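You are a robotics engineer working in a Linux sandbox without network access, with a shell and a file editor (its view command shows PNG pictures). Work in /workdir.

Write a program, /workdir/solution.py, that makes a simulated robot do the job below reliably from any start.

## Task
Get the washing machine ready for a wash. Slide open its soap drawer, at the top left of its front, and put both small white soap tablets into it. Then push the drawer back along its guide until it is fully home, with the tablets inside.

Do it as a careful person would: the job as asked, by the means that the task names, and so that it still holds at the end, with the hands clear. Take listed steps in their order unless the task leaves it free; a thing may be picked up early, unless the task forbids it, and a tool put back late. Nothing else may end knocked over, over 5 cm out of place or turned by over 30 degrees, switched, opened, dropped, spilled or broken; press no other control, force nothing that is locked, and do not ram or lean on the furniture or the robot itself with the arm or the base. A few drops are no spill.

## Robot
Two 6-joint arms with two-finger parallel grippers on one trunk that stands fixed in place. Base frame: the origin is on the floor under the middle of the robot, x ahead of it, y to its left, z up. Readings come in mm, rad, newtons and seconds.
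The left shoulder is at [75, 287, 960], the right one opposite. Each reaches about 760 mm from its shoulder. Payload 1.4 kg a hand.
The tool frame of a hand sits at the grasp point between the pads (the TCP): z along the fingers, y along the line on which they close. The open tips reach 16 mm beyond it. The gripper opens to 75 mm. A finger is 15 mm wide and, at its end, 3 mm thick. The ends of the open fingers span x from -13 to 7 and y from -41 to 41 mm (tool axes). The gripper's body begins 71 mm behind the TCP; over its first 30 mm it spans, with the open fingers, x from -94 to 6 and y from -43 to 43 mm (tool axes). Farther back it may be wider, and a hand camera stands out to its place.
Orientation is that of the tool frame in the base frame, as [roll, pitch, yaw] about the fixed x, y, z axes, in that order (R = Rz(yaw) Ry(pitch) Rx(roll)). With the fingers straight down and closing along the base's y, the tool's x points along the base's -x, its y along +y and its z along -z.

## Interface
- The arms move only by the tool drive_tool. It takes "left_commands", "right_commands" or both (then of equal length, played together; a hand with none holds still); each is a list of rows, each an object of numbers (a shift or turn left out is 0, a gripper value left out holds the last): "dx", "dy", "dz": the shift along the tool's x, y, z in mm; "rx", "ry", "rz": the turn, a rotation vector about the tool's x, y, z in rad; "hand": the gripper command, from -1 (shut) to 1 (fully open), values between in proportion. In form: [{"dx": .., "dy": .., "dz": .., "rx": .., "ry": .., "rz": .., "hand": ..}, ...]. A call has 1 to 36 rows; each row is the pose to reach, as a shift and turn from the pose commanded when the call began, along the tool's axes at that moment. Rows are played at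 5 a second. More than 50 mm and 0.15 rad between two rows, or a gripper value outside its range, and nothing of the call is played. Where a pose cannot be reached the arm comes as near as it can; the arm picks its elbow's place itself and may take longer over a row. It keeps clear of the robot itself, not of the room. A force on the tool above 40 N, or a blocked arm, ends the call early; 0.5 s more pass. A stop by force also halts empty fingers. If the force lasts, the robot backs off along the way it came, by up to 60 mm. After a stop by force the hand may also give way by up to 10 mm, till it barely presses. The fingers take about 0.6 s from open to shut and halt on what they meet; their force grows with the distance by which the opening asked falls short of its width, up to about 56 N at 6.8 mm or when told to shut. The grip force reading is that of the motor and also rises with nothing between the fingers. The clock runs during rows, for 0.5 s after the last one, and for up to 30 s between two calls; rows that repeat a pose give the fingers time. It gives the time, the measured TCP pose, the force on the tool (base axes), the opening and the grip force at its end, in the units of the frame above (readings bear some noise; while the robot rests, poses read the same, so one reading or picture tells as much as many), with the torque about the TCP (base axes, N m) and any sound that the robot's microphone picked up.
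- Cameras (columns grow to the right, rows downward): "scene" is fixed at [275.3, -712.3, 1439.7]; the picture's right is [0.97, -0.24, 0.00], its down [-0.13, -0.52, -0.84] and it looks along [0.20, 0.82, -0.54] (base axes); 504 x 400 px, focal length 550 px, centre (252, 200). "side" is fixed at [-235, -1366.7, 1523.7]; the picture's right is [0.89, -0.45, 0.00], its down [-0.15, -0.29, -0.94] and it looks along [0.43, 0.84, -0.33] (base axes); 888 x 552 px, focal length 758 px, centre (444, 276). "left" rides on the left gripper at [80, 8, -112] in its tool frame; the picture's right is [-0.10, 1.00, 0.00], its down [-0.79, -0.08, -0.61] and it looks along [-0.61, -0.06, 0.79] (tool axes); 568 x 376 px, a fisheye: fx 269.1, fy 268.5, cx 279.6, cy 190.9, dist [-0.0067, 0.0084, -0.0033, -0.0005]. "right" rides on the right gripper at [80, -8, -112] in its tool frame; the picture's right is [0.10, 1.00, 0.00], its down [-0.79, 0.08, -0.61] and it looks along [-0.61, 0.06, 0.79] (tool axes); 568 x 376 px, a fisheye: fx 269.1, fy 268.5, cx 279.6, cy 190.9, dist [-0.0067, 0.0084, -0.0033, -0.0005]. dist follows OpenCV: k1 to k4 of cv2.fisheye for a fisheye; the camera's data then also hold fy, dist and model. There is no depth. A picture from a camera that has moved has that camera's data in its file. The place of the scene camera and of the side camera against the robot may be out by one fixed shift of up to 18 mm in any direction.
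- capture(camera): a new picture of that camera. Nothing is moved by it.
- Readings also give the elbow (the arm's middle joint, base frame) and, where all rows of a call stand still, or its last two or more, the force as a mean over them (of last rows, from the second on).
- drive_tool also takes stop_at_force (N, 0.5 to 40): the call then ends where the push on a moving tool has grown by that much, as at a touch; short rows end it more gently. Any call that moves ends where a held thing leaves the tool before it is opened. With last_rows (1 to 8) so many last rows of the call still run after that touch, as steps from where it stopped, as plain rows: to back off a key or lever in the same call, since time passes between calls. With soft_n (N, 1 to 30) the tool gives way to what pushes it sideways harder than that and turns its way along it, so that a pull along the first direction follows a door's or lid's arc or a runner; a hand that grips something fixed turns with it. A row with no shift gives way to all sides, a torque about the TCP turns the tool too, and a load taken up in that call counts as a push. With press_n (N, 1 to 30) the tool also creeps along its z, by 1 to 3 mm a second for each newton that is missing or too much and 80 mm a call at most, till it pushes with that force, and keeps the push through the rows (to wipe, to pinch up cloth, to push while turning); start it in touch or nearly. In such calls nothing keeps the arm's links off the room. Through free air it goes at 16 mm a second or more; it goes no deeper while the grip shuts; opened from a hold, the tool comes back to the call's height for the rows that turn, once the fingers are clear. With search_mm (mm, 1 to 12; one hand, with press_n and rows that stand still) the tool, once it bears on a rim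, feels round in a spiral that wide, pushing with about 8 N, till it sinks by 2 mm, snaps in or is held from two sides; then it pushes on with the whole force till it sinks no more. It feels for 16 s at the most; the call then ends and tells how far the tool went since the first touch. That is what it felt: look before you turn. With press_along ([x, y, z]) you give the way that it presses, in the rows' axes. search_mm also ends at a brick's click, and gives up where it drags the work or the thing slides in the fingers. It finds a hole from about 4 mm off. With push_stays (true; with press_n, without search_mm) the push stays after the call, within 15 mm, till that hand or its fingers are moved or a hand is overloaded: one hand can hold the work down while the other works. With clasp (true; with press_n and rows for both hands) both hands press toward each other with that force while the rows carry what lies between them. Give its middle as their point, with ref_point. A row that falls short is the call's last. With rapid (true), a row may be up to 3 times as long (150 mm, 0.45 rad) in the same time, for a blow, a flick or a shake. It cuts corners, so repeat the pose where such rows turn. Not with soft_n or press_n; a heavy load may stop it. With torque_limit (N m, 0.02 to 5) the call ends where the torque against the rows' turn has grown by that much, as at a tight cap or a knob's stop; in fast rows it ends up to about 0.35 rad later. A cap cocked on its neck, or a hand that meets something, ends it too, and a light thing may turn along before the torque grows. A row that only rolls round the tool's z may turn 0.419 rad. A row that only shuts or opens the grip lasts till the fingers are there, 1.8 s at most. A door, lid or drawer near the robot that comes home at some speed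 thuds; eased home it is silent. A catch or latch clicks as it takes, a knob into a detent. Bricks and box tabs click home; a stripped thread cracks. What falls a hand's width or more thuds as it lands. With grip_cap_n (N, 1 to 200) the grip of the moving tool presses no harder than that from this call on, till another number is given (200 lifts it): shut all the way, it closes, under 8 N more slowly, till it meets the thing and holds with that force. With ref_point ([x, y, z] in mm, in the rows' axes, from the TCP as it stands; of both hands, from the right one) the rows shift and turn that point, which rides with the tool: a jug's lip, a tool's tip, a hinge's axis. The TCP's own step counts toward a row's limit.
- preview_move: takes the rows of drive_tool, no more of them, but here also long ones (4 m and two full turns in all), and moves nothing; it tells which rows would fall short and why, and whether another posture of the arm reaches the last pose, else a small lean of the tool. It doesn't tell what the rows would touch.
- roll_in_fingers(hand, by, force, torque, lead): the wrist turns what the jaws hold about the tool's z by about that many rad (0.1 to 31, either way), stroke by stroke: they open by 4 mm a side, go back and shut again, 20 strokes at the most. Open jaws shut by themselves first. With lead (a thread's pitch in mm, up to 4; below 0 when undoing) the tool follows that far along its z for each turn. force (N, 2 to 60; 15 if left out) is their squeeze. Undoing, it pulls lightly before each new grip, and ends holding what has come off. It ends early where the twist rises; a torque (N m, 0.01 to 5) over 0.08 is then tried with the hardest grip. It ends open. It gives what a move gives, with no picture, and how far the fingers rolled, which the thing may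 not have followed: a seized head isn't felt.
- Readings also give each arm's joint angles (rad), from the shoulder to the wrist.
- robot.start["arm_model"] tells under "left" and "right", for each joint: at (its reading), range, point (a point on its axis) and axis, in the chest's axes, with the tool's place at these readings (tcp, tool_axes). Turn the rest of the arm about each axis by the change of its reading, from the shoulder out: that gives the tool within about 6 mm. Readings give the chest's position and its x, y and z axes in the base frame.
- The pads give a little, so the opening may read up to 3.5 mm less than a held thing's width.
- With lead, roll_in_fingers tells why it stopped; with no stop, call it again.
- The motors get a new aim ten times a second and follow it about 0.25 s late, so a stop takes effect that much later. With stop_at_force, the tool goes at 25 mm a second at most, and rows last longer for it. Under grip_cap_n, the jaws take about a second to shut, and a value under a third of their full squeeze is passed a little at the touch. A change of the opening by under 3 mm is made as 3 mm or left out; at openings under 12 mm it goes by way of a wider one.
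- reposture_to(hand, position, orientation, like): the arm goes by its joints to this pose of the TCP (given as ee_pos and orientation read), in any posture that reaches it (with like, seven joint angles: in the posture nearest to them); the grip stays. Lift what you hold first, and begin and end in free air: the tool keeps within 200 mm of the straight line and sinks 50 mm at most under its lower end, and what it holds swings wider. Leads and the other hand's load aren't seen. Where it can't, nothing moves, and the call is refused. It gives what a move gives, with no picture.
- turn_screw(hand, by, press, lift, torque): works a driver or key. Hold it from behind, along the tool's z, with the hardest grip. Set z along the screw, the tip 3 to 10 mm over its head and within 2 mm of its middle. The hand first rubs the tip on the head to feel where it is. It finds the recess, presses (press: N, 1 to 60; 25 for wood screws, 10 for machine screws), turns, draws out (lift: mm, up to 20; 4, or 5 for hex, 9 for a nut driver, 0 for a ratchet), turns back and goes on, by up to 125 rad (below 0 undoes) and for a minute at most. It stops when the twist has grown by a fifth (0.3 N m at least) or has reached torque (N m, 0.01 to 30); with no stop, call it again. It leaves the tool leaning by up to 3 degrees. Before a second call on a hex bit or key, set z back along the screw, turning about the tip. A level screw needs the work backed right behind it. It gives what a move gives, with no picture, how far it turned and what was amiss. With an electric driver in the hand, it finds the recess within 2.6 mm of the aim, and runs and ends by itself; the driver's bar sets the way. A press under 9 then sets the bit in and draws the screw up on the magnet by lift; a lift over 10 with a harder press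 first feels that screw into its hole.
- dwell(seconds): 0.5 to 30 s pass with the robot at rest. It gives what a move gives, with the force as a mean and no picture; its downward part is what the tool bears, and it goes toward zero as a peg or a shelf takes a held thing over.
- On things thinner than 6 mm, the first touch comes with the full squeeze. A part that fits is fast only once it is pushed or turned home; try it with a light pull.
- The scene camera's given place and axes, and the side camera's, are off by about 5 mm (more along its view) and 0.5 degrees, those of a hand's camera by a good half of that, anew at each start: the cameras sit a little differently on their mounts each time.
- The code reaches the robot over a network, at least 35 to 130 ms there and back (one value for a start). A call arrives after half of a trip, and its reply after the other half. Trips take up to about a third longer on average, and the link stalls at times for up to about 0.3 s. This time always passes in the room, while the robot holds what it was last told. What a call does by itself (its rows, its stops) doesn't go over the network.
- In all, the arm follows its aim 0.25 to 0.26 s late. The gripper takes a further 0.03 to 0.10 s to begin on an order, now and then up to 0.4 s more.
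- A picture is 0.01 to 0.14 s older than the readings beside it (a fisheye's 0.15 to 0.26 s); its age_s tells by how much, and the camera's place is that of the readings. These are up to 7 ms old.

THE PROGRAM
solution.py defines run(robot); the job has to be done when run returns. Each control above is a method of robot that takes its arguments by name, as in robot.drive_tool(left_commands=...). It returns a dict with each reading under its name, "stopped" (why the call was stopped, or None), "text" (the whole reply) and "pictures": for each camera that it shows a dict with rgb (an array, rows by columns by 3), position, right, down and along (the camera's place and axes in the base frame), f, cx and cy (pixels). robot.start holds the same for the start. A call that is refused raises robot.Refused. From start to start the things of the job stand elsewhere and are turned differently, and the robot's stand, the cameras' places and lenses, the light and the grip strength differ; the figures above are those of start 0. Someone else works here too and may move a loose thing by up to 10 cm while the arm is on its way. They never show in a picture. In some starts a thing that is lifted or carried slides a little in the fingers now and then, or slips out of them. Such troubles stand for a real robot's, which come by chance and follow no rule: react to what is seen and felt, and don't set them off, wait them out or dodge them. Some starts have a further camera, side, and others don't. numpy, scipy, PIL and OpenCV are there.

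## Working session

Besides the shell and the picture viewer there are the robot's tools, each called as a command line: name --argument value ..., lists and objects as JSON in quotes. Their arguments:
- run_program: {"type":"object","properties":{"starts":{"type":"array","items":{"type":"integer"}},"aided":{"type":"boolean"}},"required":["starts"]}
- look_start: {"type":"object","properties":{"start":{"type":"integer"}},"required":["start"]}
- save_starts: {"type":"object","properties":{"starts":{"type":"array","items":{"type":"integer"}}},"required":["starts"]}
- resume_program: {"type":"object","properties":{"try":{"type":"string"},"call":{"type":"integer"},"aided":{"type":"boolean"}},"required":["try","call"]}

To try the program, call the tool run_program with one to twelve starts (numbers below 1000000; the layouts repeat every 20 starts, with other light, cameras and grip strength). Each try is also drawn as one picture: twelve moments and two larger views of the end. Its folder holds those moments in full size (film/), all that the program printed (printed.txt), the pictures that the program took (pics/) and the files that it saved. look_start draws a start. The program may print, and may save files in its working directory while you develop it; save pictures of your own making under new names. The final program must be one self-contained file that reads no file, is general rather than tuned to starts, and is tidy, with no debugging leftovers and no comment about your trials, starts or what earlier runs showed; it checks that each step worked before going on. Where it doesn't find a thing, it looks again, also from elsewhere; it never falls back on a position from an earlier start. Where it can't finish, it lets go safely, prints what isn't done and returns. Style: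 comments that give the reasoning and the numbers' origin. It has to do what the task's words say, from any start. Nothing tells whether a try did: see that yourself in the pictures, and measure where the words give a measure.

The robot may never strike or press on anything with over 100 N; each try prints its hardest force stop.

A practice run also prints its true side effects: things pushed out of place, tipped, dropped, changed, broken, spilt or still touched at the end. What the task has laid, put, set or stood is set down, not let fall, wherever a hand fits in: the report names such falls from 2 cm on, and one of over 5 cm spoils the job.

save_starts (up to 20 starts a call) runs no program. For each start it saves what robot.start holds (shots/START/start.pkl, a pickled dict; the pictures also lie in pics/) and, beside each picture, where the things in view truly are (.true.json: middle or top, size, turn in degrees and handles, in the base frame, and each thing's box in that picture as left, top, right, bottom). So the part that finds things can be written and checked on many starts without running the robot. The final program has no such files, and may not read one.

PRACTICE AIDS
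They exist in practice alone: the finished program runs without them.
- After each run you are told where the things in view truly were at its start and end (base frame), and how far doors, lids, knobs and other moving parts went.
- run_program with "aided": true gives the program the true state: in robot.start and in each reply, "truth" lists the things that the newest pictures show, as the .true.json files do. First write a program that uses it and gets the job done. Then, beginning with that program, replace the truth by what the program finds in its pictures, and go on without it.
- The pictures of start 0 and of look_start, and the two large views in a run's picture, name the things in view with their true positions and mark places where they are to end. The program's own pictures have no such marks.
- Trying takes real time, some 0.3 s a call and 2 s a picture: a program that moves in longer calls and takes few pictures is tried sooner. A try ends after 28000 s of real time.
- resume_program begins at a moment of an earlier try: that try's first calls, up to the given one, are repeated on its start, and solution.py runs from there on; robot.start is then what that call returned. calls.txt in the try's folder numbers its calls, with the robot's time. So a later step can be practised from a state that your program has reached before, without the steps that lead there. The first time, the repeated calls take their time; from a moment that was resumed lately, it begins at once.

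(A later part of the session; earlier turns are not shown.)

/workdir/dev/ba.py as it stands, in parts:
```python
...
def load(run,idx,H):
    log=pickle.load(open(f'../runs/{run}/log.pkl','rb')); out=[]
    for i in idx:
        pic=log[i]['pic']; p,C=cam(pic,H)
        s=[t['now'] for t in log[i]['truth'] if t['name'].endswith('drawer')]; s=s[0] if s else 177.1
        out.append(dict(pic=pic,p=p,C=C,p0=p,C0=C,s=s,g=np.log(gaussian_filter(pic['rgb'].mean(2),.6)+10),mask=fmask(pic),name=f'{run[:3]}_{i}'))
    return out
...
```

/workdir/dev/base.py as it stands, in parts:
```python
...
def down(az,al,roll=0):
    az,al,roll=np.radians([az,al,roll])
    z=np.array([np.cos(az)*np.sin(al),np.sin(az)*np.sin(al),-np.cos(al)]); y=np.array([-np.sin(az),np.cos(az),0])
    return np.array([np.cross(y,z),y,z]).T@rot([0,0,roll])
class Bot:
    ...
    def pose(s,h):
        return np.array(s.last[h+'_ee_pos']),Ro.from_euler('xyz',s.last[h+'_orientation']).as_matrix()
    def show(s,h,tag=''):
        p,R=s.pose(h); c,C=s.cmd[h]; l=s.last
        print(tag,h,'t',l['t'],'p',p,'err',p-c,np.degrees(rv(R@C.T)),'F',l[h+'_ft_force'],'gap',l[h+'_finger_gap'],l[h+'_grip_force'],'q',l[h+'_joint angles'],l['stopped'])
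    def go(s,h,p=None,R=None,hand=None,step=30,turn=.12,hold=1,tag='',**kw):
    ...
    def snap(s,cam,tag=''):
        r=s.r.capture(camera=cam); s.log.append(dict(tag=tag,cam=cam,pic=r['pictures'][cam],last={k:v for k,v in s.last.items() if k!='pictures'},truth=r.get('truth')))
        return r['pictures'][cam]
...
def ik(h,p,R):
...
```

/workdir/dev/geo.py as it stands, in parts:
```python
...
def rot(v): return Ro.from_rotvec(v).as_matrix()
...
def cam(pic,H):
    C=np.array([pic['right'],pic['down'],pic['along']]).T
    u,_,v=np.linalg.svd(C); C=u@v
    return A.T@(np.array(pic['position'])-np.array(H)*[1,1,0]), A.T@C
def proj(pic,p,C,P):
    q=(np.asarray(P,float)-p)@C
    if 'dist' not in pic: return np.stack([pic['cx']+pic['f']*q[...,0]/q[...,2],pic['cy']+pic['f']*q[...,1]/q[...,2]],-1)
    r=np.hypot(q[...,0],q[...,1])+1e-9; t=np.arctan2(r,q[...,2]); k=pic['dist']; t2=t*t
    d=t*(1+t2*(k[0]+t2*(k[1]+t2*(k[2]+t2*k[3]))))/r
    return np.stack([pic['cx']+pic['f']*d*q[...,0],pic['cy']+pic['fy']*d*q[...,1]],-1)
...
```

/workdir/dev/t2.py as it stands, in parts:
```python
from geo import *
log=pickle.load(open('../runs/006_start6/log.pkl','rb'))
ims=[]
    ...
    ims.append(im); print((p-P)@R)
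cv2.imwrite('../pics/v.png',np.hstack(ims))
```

```bash
cd /workdir/dev; cat > fing.py <<'E'
from geo import *
from scipy.ndimage import map_coordinates, gaussian_filter
import warnings; warnings.simplefilter('ignore')
F=dict(zt=14.,t0=2.5,z1=-11.,t1=7.,z2=-52.,t2=23.,xb=-8.,x3=-30.,x4=-55.,xf=7.,y0=0.,z5=-64.)
def fs(g,gap):
    P=[];T=[]
    for s in(1,-1):
        o=[(g['xf'],g['t2'],g['z2']),(g['xf'],g['t1'],g['z1']),(g['xf'],g['t0'],g['zt']),(g['xf'],g['y0'],g['zt']),(g['xb'],g['y0'],g['zt']),(g['x3'],g['y0'],-9),(g['x4'],g['y0'],-37)]
        o=np.array(o,float); o[:,1]=s*(o[:,1]+gap/2)
        for a,b,n in zip(o[:-1],o[1:],(10,8,3,4,8,8)):
            t=(np.arange(n)+.5)/n; P.append(a+t[:,None]*(b-a)); T+=[s*(b-a)/np.linalg.norm(b-a)]*n
    return np.vstack(P),np.array(T)
ims=[]
def add(pic,l,h,grp):
    P=np.array(l[h+'_ee_pos']); R=Ro.from_euler('xyz',l[h+'_orientation']).as_matrix()
    C=np.array([pic['right'],pic['down'],pic['along']]).T
    ims.append(dict(pic=pic,p0=R.T@(pic['position']-P),C0=R.T@C,gap=l[h+'_finger_gap'],g=np.log(gaussian_filter(pic['rgb'].mean(2),.6)+10),grp=grp))
k=0
for i in range(20):
    s=pickle.load(open(f'../shots/{i}/start.pkl','rb'))
    for h in('left','right'): add(s['pictures'][h],s,h,k); k+=1
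l=pickle.load(open('../runs/006_start6/log.pkl','rb'))
for i in (1,3,5): add(l[i]['pic'],l[i]['last'],'right',13)
l=pickle.load(open('../runs/004_start12/log.pkl','rb'))
for i in (0,1,5): add(l[i]['pic'],l[i]['last'],'left',24)
print(ims[0]['p0'],ims[1]['p0'],ims[3]['p0']); print(np.round(ims[1]['C0'],4).tolist())
V=np.zeros((40,6)); free=[k for k in F if k not in('xf','z5')]
def meas(im,R):
    v=V[im['grp']]; p=im['p0']+v[:3]; C=rot(v[3:])@im['C0']; P,T=fs(F,im['gap']); pic=im['pic']
    x=proj(pic,p,C,P); t=proj(pic,p,C,P+T*.1)-x; t/=np.linalg.norm(t,axis=1)[:,None]; n=np.c_[-t[:,1],t[:,0]]
    o=np.arange(-R-1,R+1.01,.25); X=x[:,None]+o[None,:,None]*n[:,None]
    I=np.exp(map_coordinates(im['g'],[X[...,1],X[...,0]],order=1,mode='nearest')); r=I[:,8:]-I[:,:-8]
    j=r.argmax(1); return dict(x=x+o[4:-4][j][:,None]*n,n=n,w=1.*(r.max(1)>15)*(j>0)*(j<r.shape[1]-1))
for R in(14,10,6,4,3,3,2):
    ms=[meas(im,R) for im in ims]; nf=len(free); g0=np.array([F[k] for k in free])
    def f(v):
        g=dict(F); g.update(zip(free,v[:nf])); W=v[nf:].reshape(40,6); out=[]
        for im,m in zip(ims,ms):
            w=W[im['grp']]; out.append(((proj(im['pic'],im['p0']+w[:3],rot(w[3:])@im['C0'],fs(g,im['gap'])[0])-m['x'])*m['n']).sum(1)*m['w'])
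        return np.concatenate(out+[(W/[2.5,2.5,2.5,.005,.005,.005]).ravel()*.5,(v[:nf]-g0)/5])
    v=np.r_[g0,V.ravel()]; grp=np.r_[np.repeat([im['grp'] for im in ims],len(ms[0]['w'])),np.repeat(np.arange(40),6)]; ne=len(ims)*len(ms[0]['w'])
    for k in range(4):
        e=f(v); J=np.zeros((len(e),len(v)))
        for j in range(nf): d=v*0; d[j]=.01; J[:,j]=(f(v+d)-e)/.01
        for j in range(6):
            h=.01 if j<3 else 1e-4; d=v*0; d[nf+j::6]=h; de=(f(v+d)-e)/h; J[np.arange(len(grp)),nf+6*grp+j]=de[:len(grp)]
        w=1/(1+(e/(R/4))**2); w[ne:]=1; v-=np.linalg.solve(J.T@(J*w[:,None]),J.T@(e*w))
    F.update(zip(free,v[:nf])); V=v[nf:].reshape(40,6); print(R,np.median(abs(e[:ne])),np.mean([m['w'].mean() for m in ms]))
print({k:round(float(v),1) for k,v in F.items()}); print(V[:,:3].mean(0),V[:,:3].std(0),np.degrees(V[:,3:]).std(0)*10); print(V[::2,:3].mean(0),V[1::2,:3].mean(0),V[25])
out=[]
for im in (ims[1],ims[41]):
    v=V[im['grp']]; x=proj(im['pic'],im['p0']+v[:3],rot(v[3:])@im['C0'],fs(F,im['gap'])[0])
    a=cv2.resize(im['pic']['rgb'][:,:,::-1],None,fx=3,fy=3,interpolation=cv2.INTER_CUBIC)
    for q in x: cv2.circle(a,tuple((q*3+1).round().astype(int).tolist()),1,(0,255,0),-1)
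    out.append(a[420:1020,270:1400])
cv2.imwrite('../pics/v.png',np.vstack(out))
E
python3 fing.py
cd ..; cat > dev/e5.py <<'E'
def run(robot):
    b=Bot(robot); out=[]
    def go(p,R,**k):
        b.go('right',p,R,**k); q=np.array(b.last['right_joint angles'])[[0,1,3,4,5,6]]; c=ik('right',p,R)[0]; c[4]=np.pi/2-c[4]
        out.append((p,R,q,c,b.pose('right'),b.last['right_ft_force']))
    R=down(10,50); p=np.array([680,-130,930.])
    go(p+[-100,0,60],R)
    go(p,R,hold=2)
    for d in ([0,0,-3],[0,0,-6],[0,0,-9],[0,0,-6],[0,0,-3],[0,0,0],[0,0,3],[0,0,6],[0,0,9],[3,0,9],[6,0,9],[9,0,9],[6,0,9],[3,0,9],[0,0,9],[0,3,9],[0,6,9],[0,9,9],[0,6,9],[0,3,9],[0,0,9]):
        go(p+d,R,hold=1)
    go(p+[0,0,-30],R,hold=0); go(p+[0,0,-30],R,hold=2);go(p+[0,0,-30],R,hold=10)
    go(p+[0,0,30],R,hold=0); go(p+[0,0,30],R,hold=2); go(p,R,hold=2,step=4)
    r=robot.preview_move(right_commands=[{'dz':k} for k in (10,20,30,40,60)]); print(r['text'], r.keys())
    pickle.dump(out,open('out.pkl','wb'))
E
cat dev/base.py dev/e5.py | sed 's/^        print(tag,h/        0 and print(tag,h/' > solution.py
```

```text
[  79.9    8.  -111. ] [  79.8   -8.2 -111.5] [  79.5   -8.8 -111.9]
[[0.0982, -0.7857, -0.6109], [0.9952, 0.0786, 0.0589], [0.0017, -0.6136, 0.7895]]
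14 0.26011617683876453 0.8594909862142102
10 0.23142676442045612 0.8926299045599155
6 0.22232921454637494 0.8751325556733829
4 0.1897810904446604 0.8727465535524921
3 0.2004765425943369 0.8669141039236479
3 0.21892471046026496 0.8669141039236479
2 0.19141819749614747 0.8610816542948038
{'zt': 14.0, 't0': 2.7, 'z1': -12.7, 't1': 7.5, 'z2': -50.9, 't2': 23.4, 'xb': -5.2, 'x3': -22.7, 'x4': -40.4, 'xf': 7.0, 'y0': 0.0, 'z5': -64.0}
[ 0.5  0.1 -0.5] [2.1 1.9 3.1] [1.8 1.4 1.8]
[ 0.4 -0.5 -1.4] [0.6 0.7 0.4] [ 1.4 -0.8  3.7 -0.  -0.  -0. ]
```

View /workdir/pics/v.png

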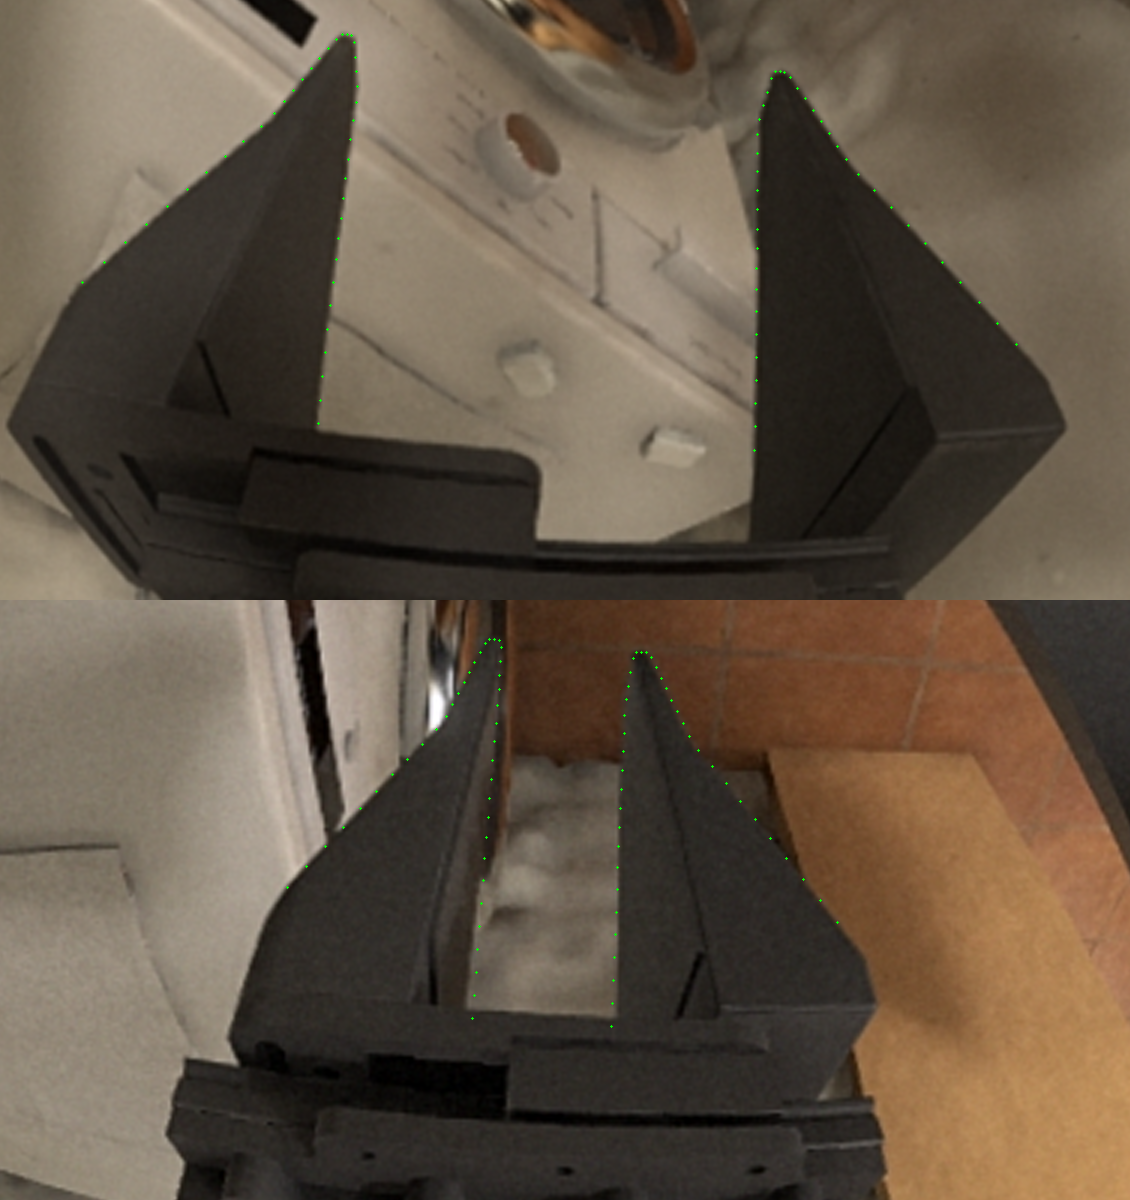

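run_program --starts '[6]' --aided true

```text
start 6: the program ran to its end; ended at 34 s after 30 calls; force stops 0; side effects: none; picture: runs/007_start6/film.png
truly, at the start (base frame, mm): washing machine soap drawer middle [737.0, -121.0, 770.0], slid to 0.0 (shut 0.0, open 200.0); dishwasher tablet middle [732.0, -119.0, 857.0], turned 175.0 degrees; dishwasher tablet middle [674.0, -157.0, 857.0], turned 92.0 degrees; washing machine power button middle [441.0, -299.0, 760.0], slid to -0.0 (shut 0.0, open 2.0); washing machine start button middle [367.0, -374.0, 760.0], slid to -0.0 (shut 0.0, open 2.0); washing machine program dial middle [545.0, -184.0, 776.0], turned to -0.0 degrees (shut 0.0, open 315.0); bread board middle [346.0, 460.0, 1165.0], turned -45.0 degrees
truly, at the end (base frame, mm): washing machine soap drawer middle [737.0, -121.0, 770.0], slid to 0.0 (shut 0.0, open 200.0); dishwasher tablet middle [732.0, -119.0, 857.0], turned 175.0 degrees; dishwasher tablet middle [674.0, -157.0, 857.0], turned 92.0 degrees; washing machine program dial middle [545.0, -184.0, 776.0], turned to -0.0 degrees (shut 0.0, open 315.0); face cloth middle [723.0, -368.0, 853.0], its own corners [[501.0, -365.0, 853.0], [713.0, -581.0, 853.0], [934.0, -372.0, 853.0], [721.0, -156.0, 853.0]], 100% lying open; washing machine power button middle [441.0, -299.0, 760.0], slid to -0.0 (shut 0.0, open 2.0); bread board middle [346.0, 460.0, 1165.0], turned -45.0 degrees; washing machine start button middle [367.0, -374.0, 760.0], slid to -0.0 (shut 0.0, open 2.0)
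truly, parts that move: washing machine soap drawer slides from 0 (shut) to 200 (open) mm: 0 at the start, 0 to 0 on the way, 0 at the end; washing machine power button slides from 0 (shut) to 2 (open) mm: -0 at the start, -0 to -0 on the way, -0 at the end; washing machine start button slides from 0 (shut) to 2 (open) mm: -0 at the start, -0 to -0 on the way, -0 at the end; washing machine program dial turns from 0 (shut) to 315 (open) degrees: -0 at the start, -0 to -0 on the way, -0 at the end
right hand would fall short: row 5 (row 5: the arm is stretched; short by 17.0 mm and 0.0 rad; no clear posture reaches the last pose from here; it does with the tool turned by [0.297, -0.332, 0.279] rad about the base axes) dict_keys(['stopped', 'text', 'right hand would fall short', 'truth', 'pictures'])
```

```bash
cd /workdir; ls; ls dev runs; cat dev/base.py; cat dev/geo.py
```

```text
crop.py
crop2.py
dev
kin.py
kin2.py
mont.py
pics
runs
shots
solution.py
start0
summ.py
dev:
ba.pkl
ba.py
ba2.py
base.py
e1.py
e2.py
e3.py
e4.py
e5.py
fing.py
geo.py
plan0.py
t1.py
t2.py
view.py

runs:
002_start12
003_start12
004_start12
005_start6
006_start6
007_start6
import numpy as np, cv2, pickle, time
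from scipy.spatial.transform import Rotation as Ro
np.set_printoptions(precision=1,suppress=True,linewidth=200)
def rot(v): return Ro.from_rotvec(v).as_matrix()
def rv(R): return Ro.from_matrix(R).as_rotvec()
def unit(v): v=np.array(v,float); return v/np.linalg.norm(v)
N=unit([-1,1,0]); U=unit([-1,-1,0]); Z=np.array([0,0,1.])
def frame(z,x):
    z=unit(z); x=unit(x-z*(np.dot(x,z))); return np.array([x,np.cross(z,x),z]).T
def down(az,al,roll=0):
    az,al,roll=np.radians([az,al,roll])
    z=np.array([np.cos(az)*np.sin(al),np.sin(az)*np.sin(al),-np.cos(al)]); y=np.array([-np.sin(az),np.cos(az),0])
    return np.array([np.cross(y,z),y,z]).T@rot([0,0,roll])
class Bot:
    def __init__(s,robot):
        s.r=robot; s.last=robot.start; s.log=[]
        s.cmd={h:s.pose(h) for h in('left','right')}
        s.truth=robot.start.get('truth')
    def pose(s,h):
        return np.array(s.last[h+'_ee_pos']),Ro.from_euler('xyz',s.last[h+'_orientation']).as_matrix()
    def show(s,h,tag=''):
        p,R=s.pose(h); c,C=s.cmd[h]; l=s.last
        print(tag,h,'t',l['t'],'p',p,'err',p-c,np.degrees(rv(R@C.T)),'F',l[h+'_ft_force'],'gap',l[h+'_finger_gap'],l[h+'_grip_force'],'q',l[h+'_joint angles'],l['stopped'])
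    def go(s,h,p=None,R=None,hand=None,step=30,turn=.12,hold=1,tag='',**kw):
        p0,R0=s.cmd[h]; p=p0 if p is None else np.array(p,float); R=R0 if R is None else R
        d=R0.T@(p-p0); w=rv(R0.T@R); n=int(max(1,np.ceil(np.linalg.norm(d)/step),np.ceil(np.linalg.norm(w)/turn)))
        rows=[]
        for k in list(range(1,n+1))+[n]*hold:
            row=dict(zip(('dx','dy','dz','rx','ry','rz'),map(float,np.r_[d,w]*k/n)))
            if hand is not None: row['hand']=hand
            rows.append(row)
        s.last=s.r.drive_tool(**{h+'_commands':rows},**kw); s.cmd[h]=(p,R); s.show(h,tag)
        if s.last['stopped']: print(s.last['text']); s.cmd[h]=s.pose(h)
        return s.last
    def snap(s,cam,tag=''):
        r=s.r.capture(camera=cam); s.log.append(dict(tag=tag,cam=cam,pic=r['pictures'][cam],last={k:v for k,v in s.last.items() if k!='pictures'},truth=r.get('truth')))
        return r['pictures'][cam]
    def save(s): pickle.dump(s.log,open('log.pkl','wb'))
BASE={'left':np.array([60,300,960.]),'right':np.array([60,-300,960.])}
L1,L2,B=264.,np.hypot(245,60),np.arctan2(60,245)
def ik(h,p,R):
    W=p-R@[44,0,166.3]-BASE[h]
    az=np.arctan2(W[1],W[0]); e=np.array([np.cos(az),np.sin(az),0]); l=np.array([-e[1],e[0],0])
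    z=R[:,2]; pit=np.arctan2(-z[2],z@e); yaw=np.arcsin(np.clip(z@l,-1,1))
    x0=-e*np.sin(pit)-np.array([0,0,np.cos(pit)]); y0=np.cross(z,x0)
    q6=np.arctan2(R[:,0]@y0,R[:,0]@x0)
    r=W@e-20-74*np.cos(pit); zz=W[2]+74*np.sin(pit); D=np.hypot(r,zz)
    c=np.clip((D*D-L1*L1-L2*L2)/(2*L1*L2),-1,1); bend=np.arccos(c)
    q2=np.arctan2(r,zz)-np.arctan2(L2*np.sin(bend),L1+L2*np.cos(bend)); q3=bend+B
    q4=pit-(q2+q3-np.pi/2)
    return np.array([az,q2,q3,q4,yaw,q6]),D
def ok(h,p,R):
    q,D=ik(h,p,R); return D<512 and abs(q[3])<1.5 and abs(q[4])<1.5 and abs(q[5])<2.03 and q[2]<3.0
import numpy as np, cv2, pickle
from scipy.spatial.transform import Rotation as Ro
np.set_printoptions(precision=1,suppress=True,linewidth=200)
def rot(v): return Ro.from_rotvec(v).as_matrix()
def rv(R): return Ro.from_matrix(R).as_rotvec()
N=np.array([-1,1,0])/2**.5; U=np.array([-1,-1,0])/2**.5; Z=np.array([0,0,1.])
# machine frame: columns U, -N (depth), Z ; here simply (u,n,z) left-handed avoided by using d=-n
A=np.array([U,-N,Z]).T
def cam(pic,H):
    C=np.array([pic['right'],pic['down'],pic['along']]).T
    u,_,v=np.linalg.svd(C); C=u@v
    return A.T@(np.array(pic['position'])-np.array(H)*[1,1,0]), A.T@C
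def proj(pic,p,C,P):
    q=(np.asarray(P,float)-p)@C
    if 'dist' not in pic: return np.stack([pic['cx']+pic['f']*q[...,0]/q[...,2],pic['cy']+pic['f']*q[...,1]/q[...,2]],-1)
    r=np.hypot(q[...,0],q[...,1])+1e-9; t=np.arctan2(r,q[...,2]); k=pic['dist']; t2=t*t
    d=t*(1+t2*(k[0]+t2*(k[1]+t2*(k[2]+t2*k[3]))))/r
    return np.stack([pic['cx']+pic['f']*d*q[...,0],pic['cy']+pic['fy']*d*q[...,1]],-1)
def ortho(pic,p,C,o,e1,e2,w,h,s):
    a,b=np.meshgrid(np.arange(int(w*s))/s,np.arange(int(h*s))/s)
    P=np.array(o)+a[...,None]*np.array(e1)+b[...,None]*np.array(e2)
    m=proj(pic,p,C,P).astype(np.float32)
    return cv2.remap(np.ascontiguousarray(pic['rgb'][:,:,::-1]),m[...,0],m[...,1],cv2.INTER_CUBIC)
```

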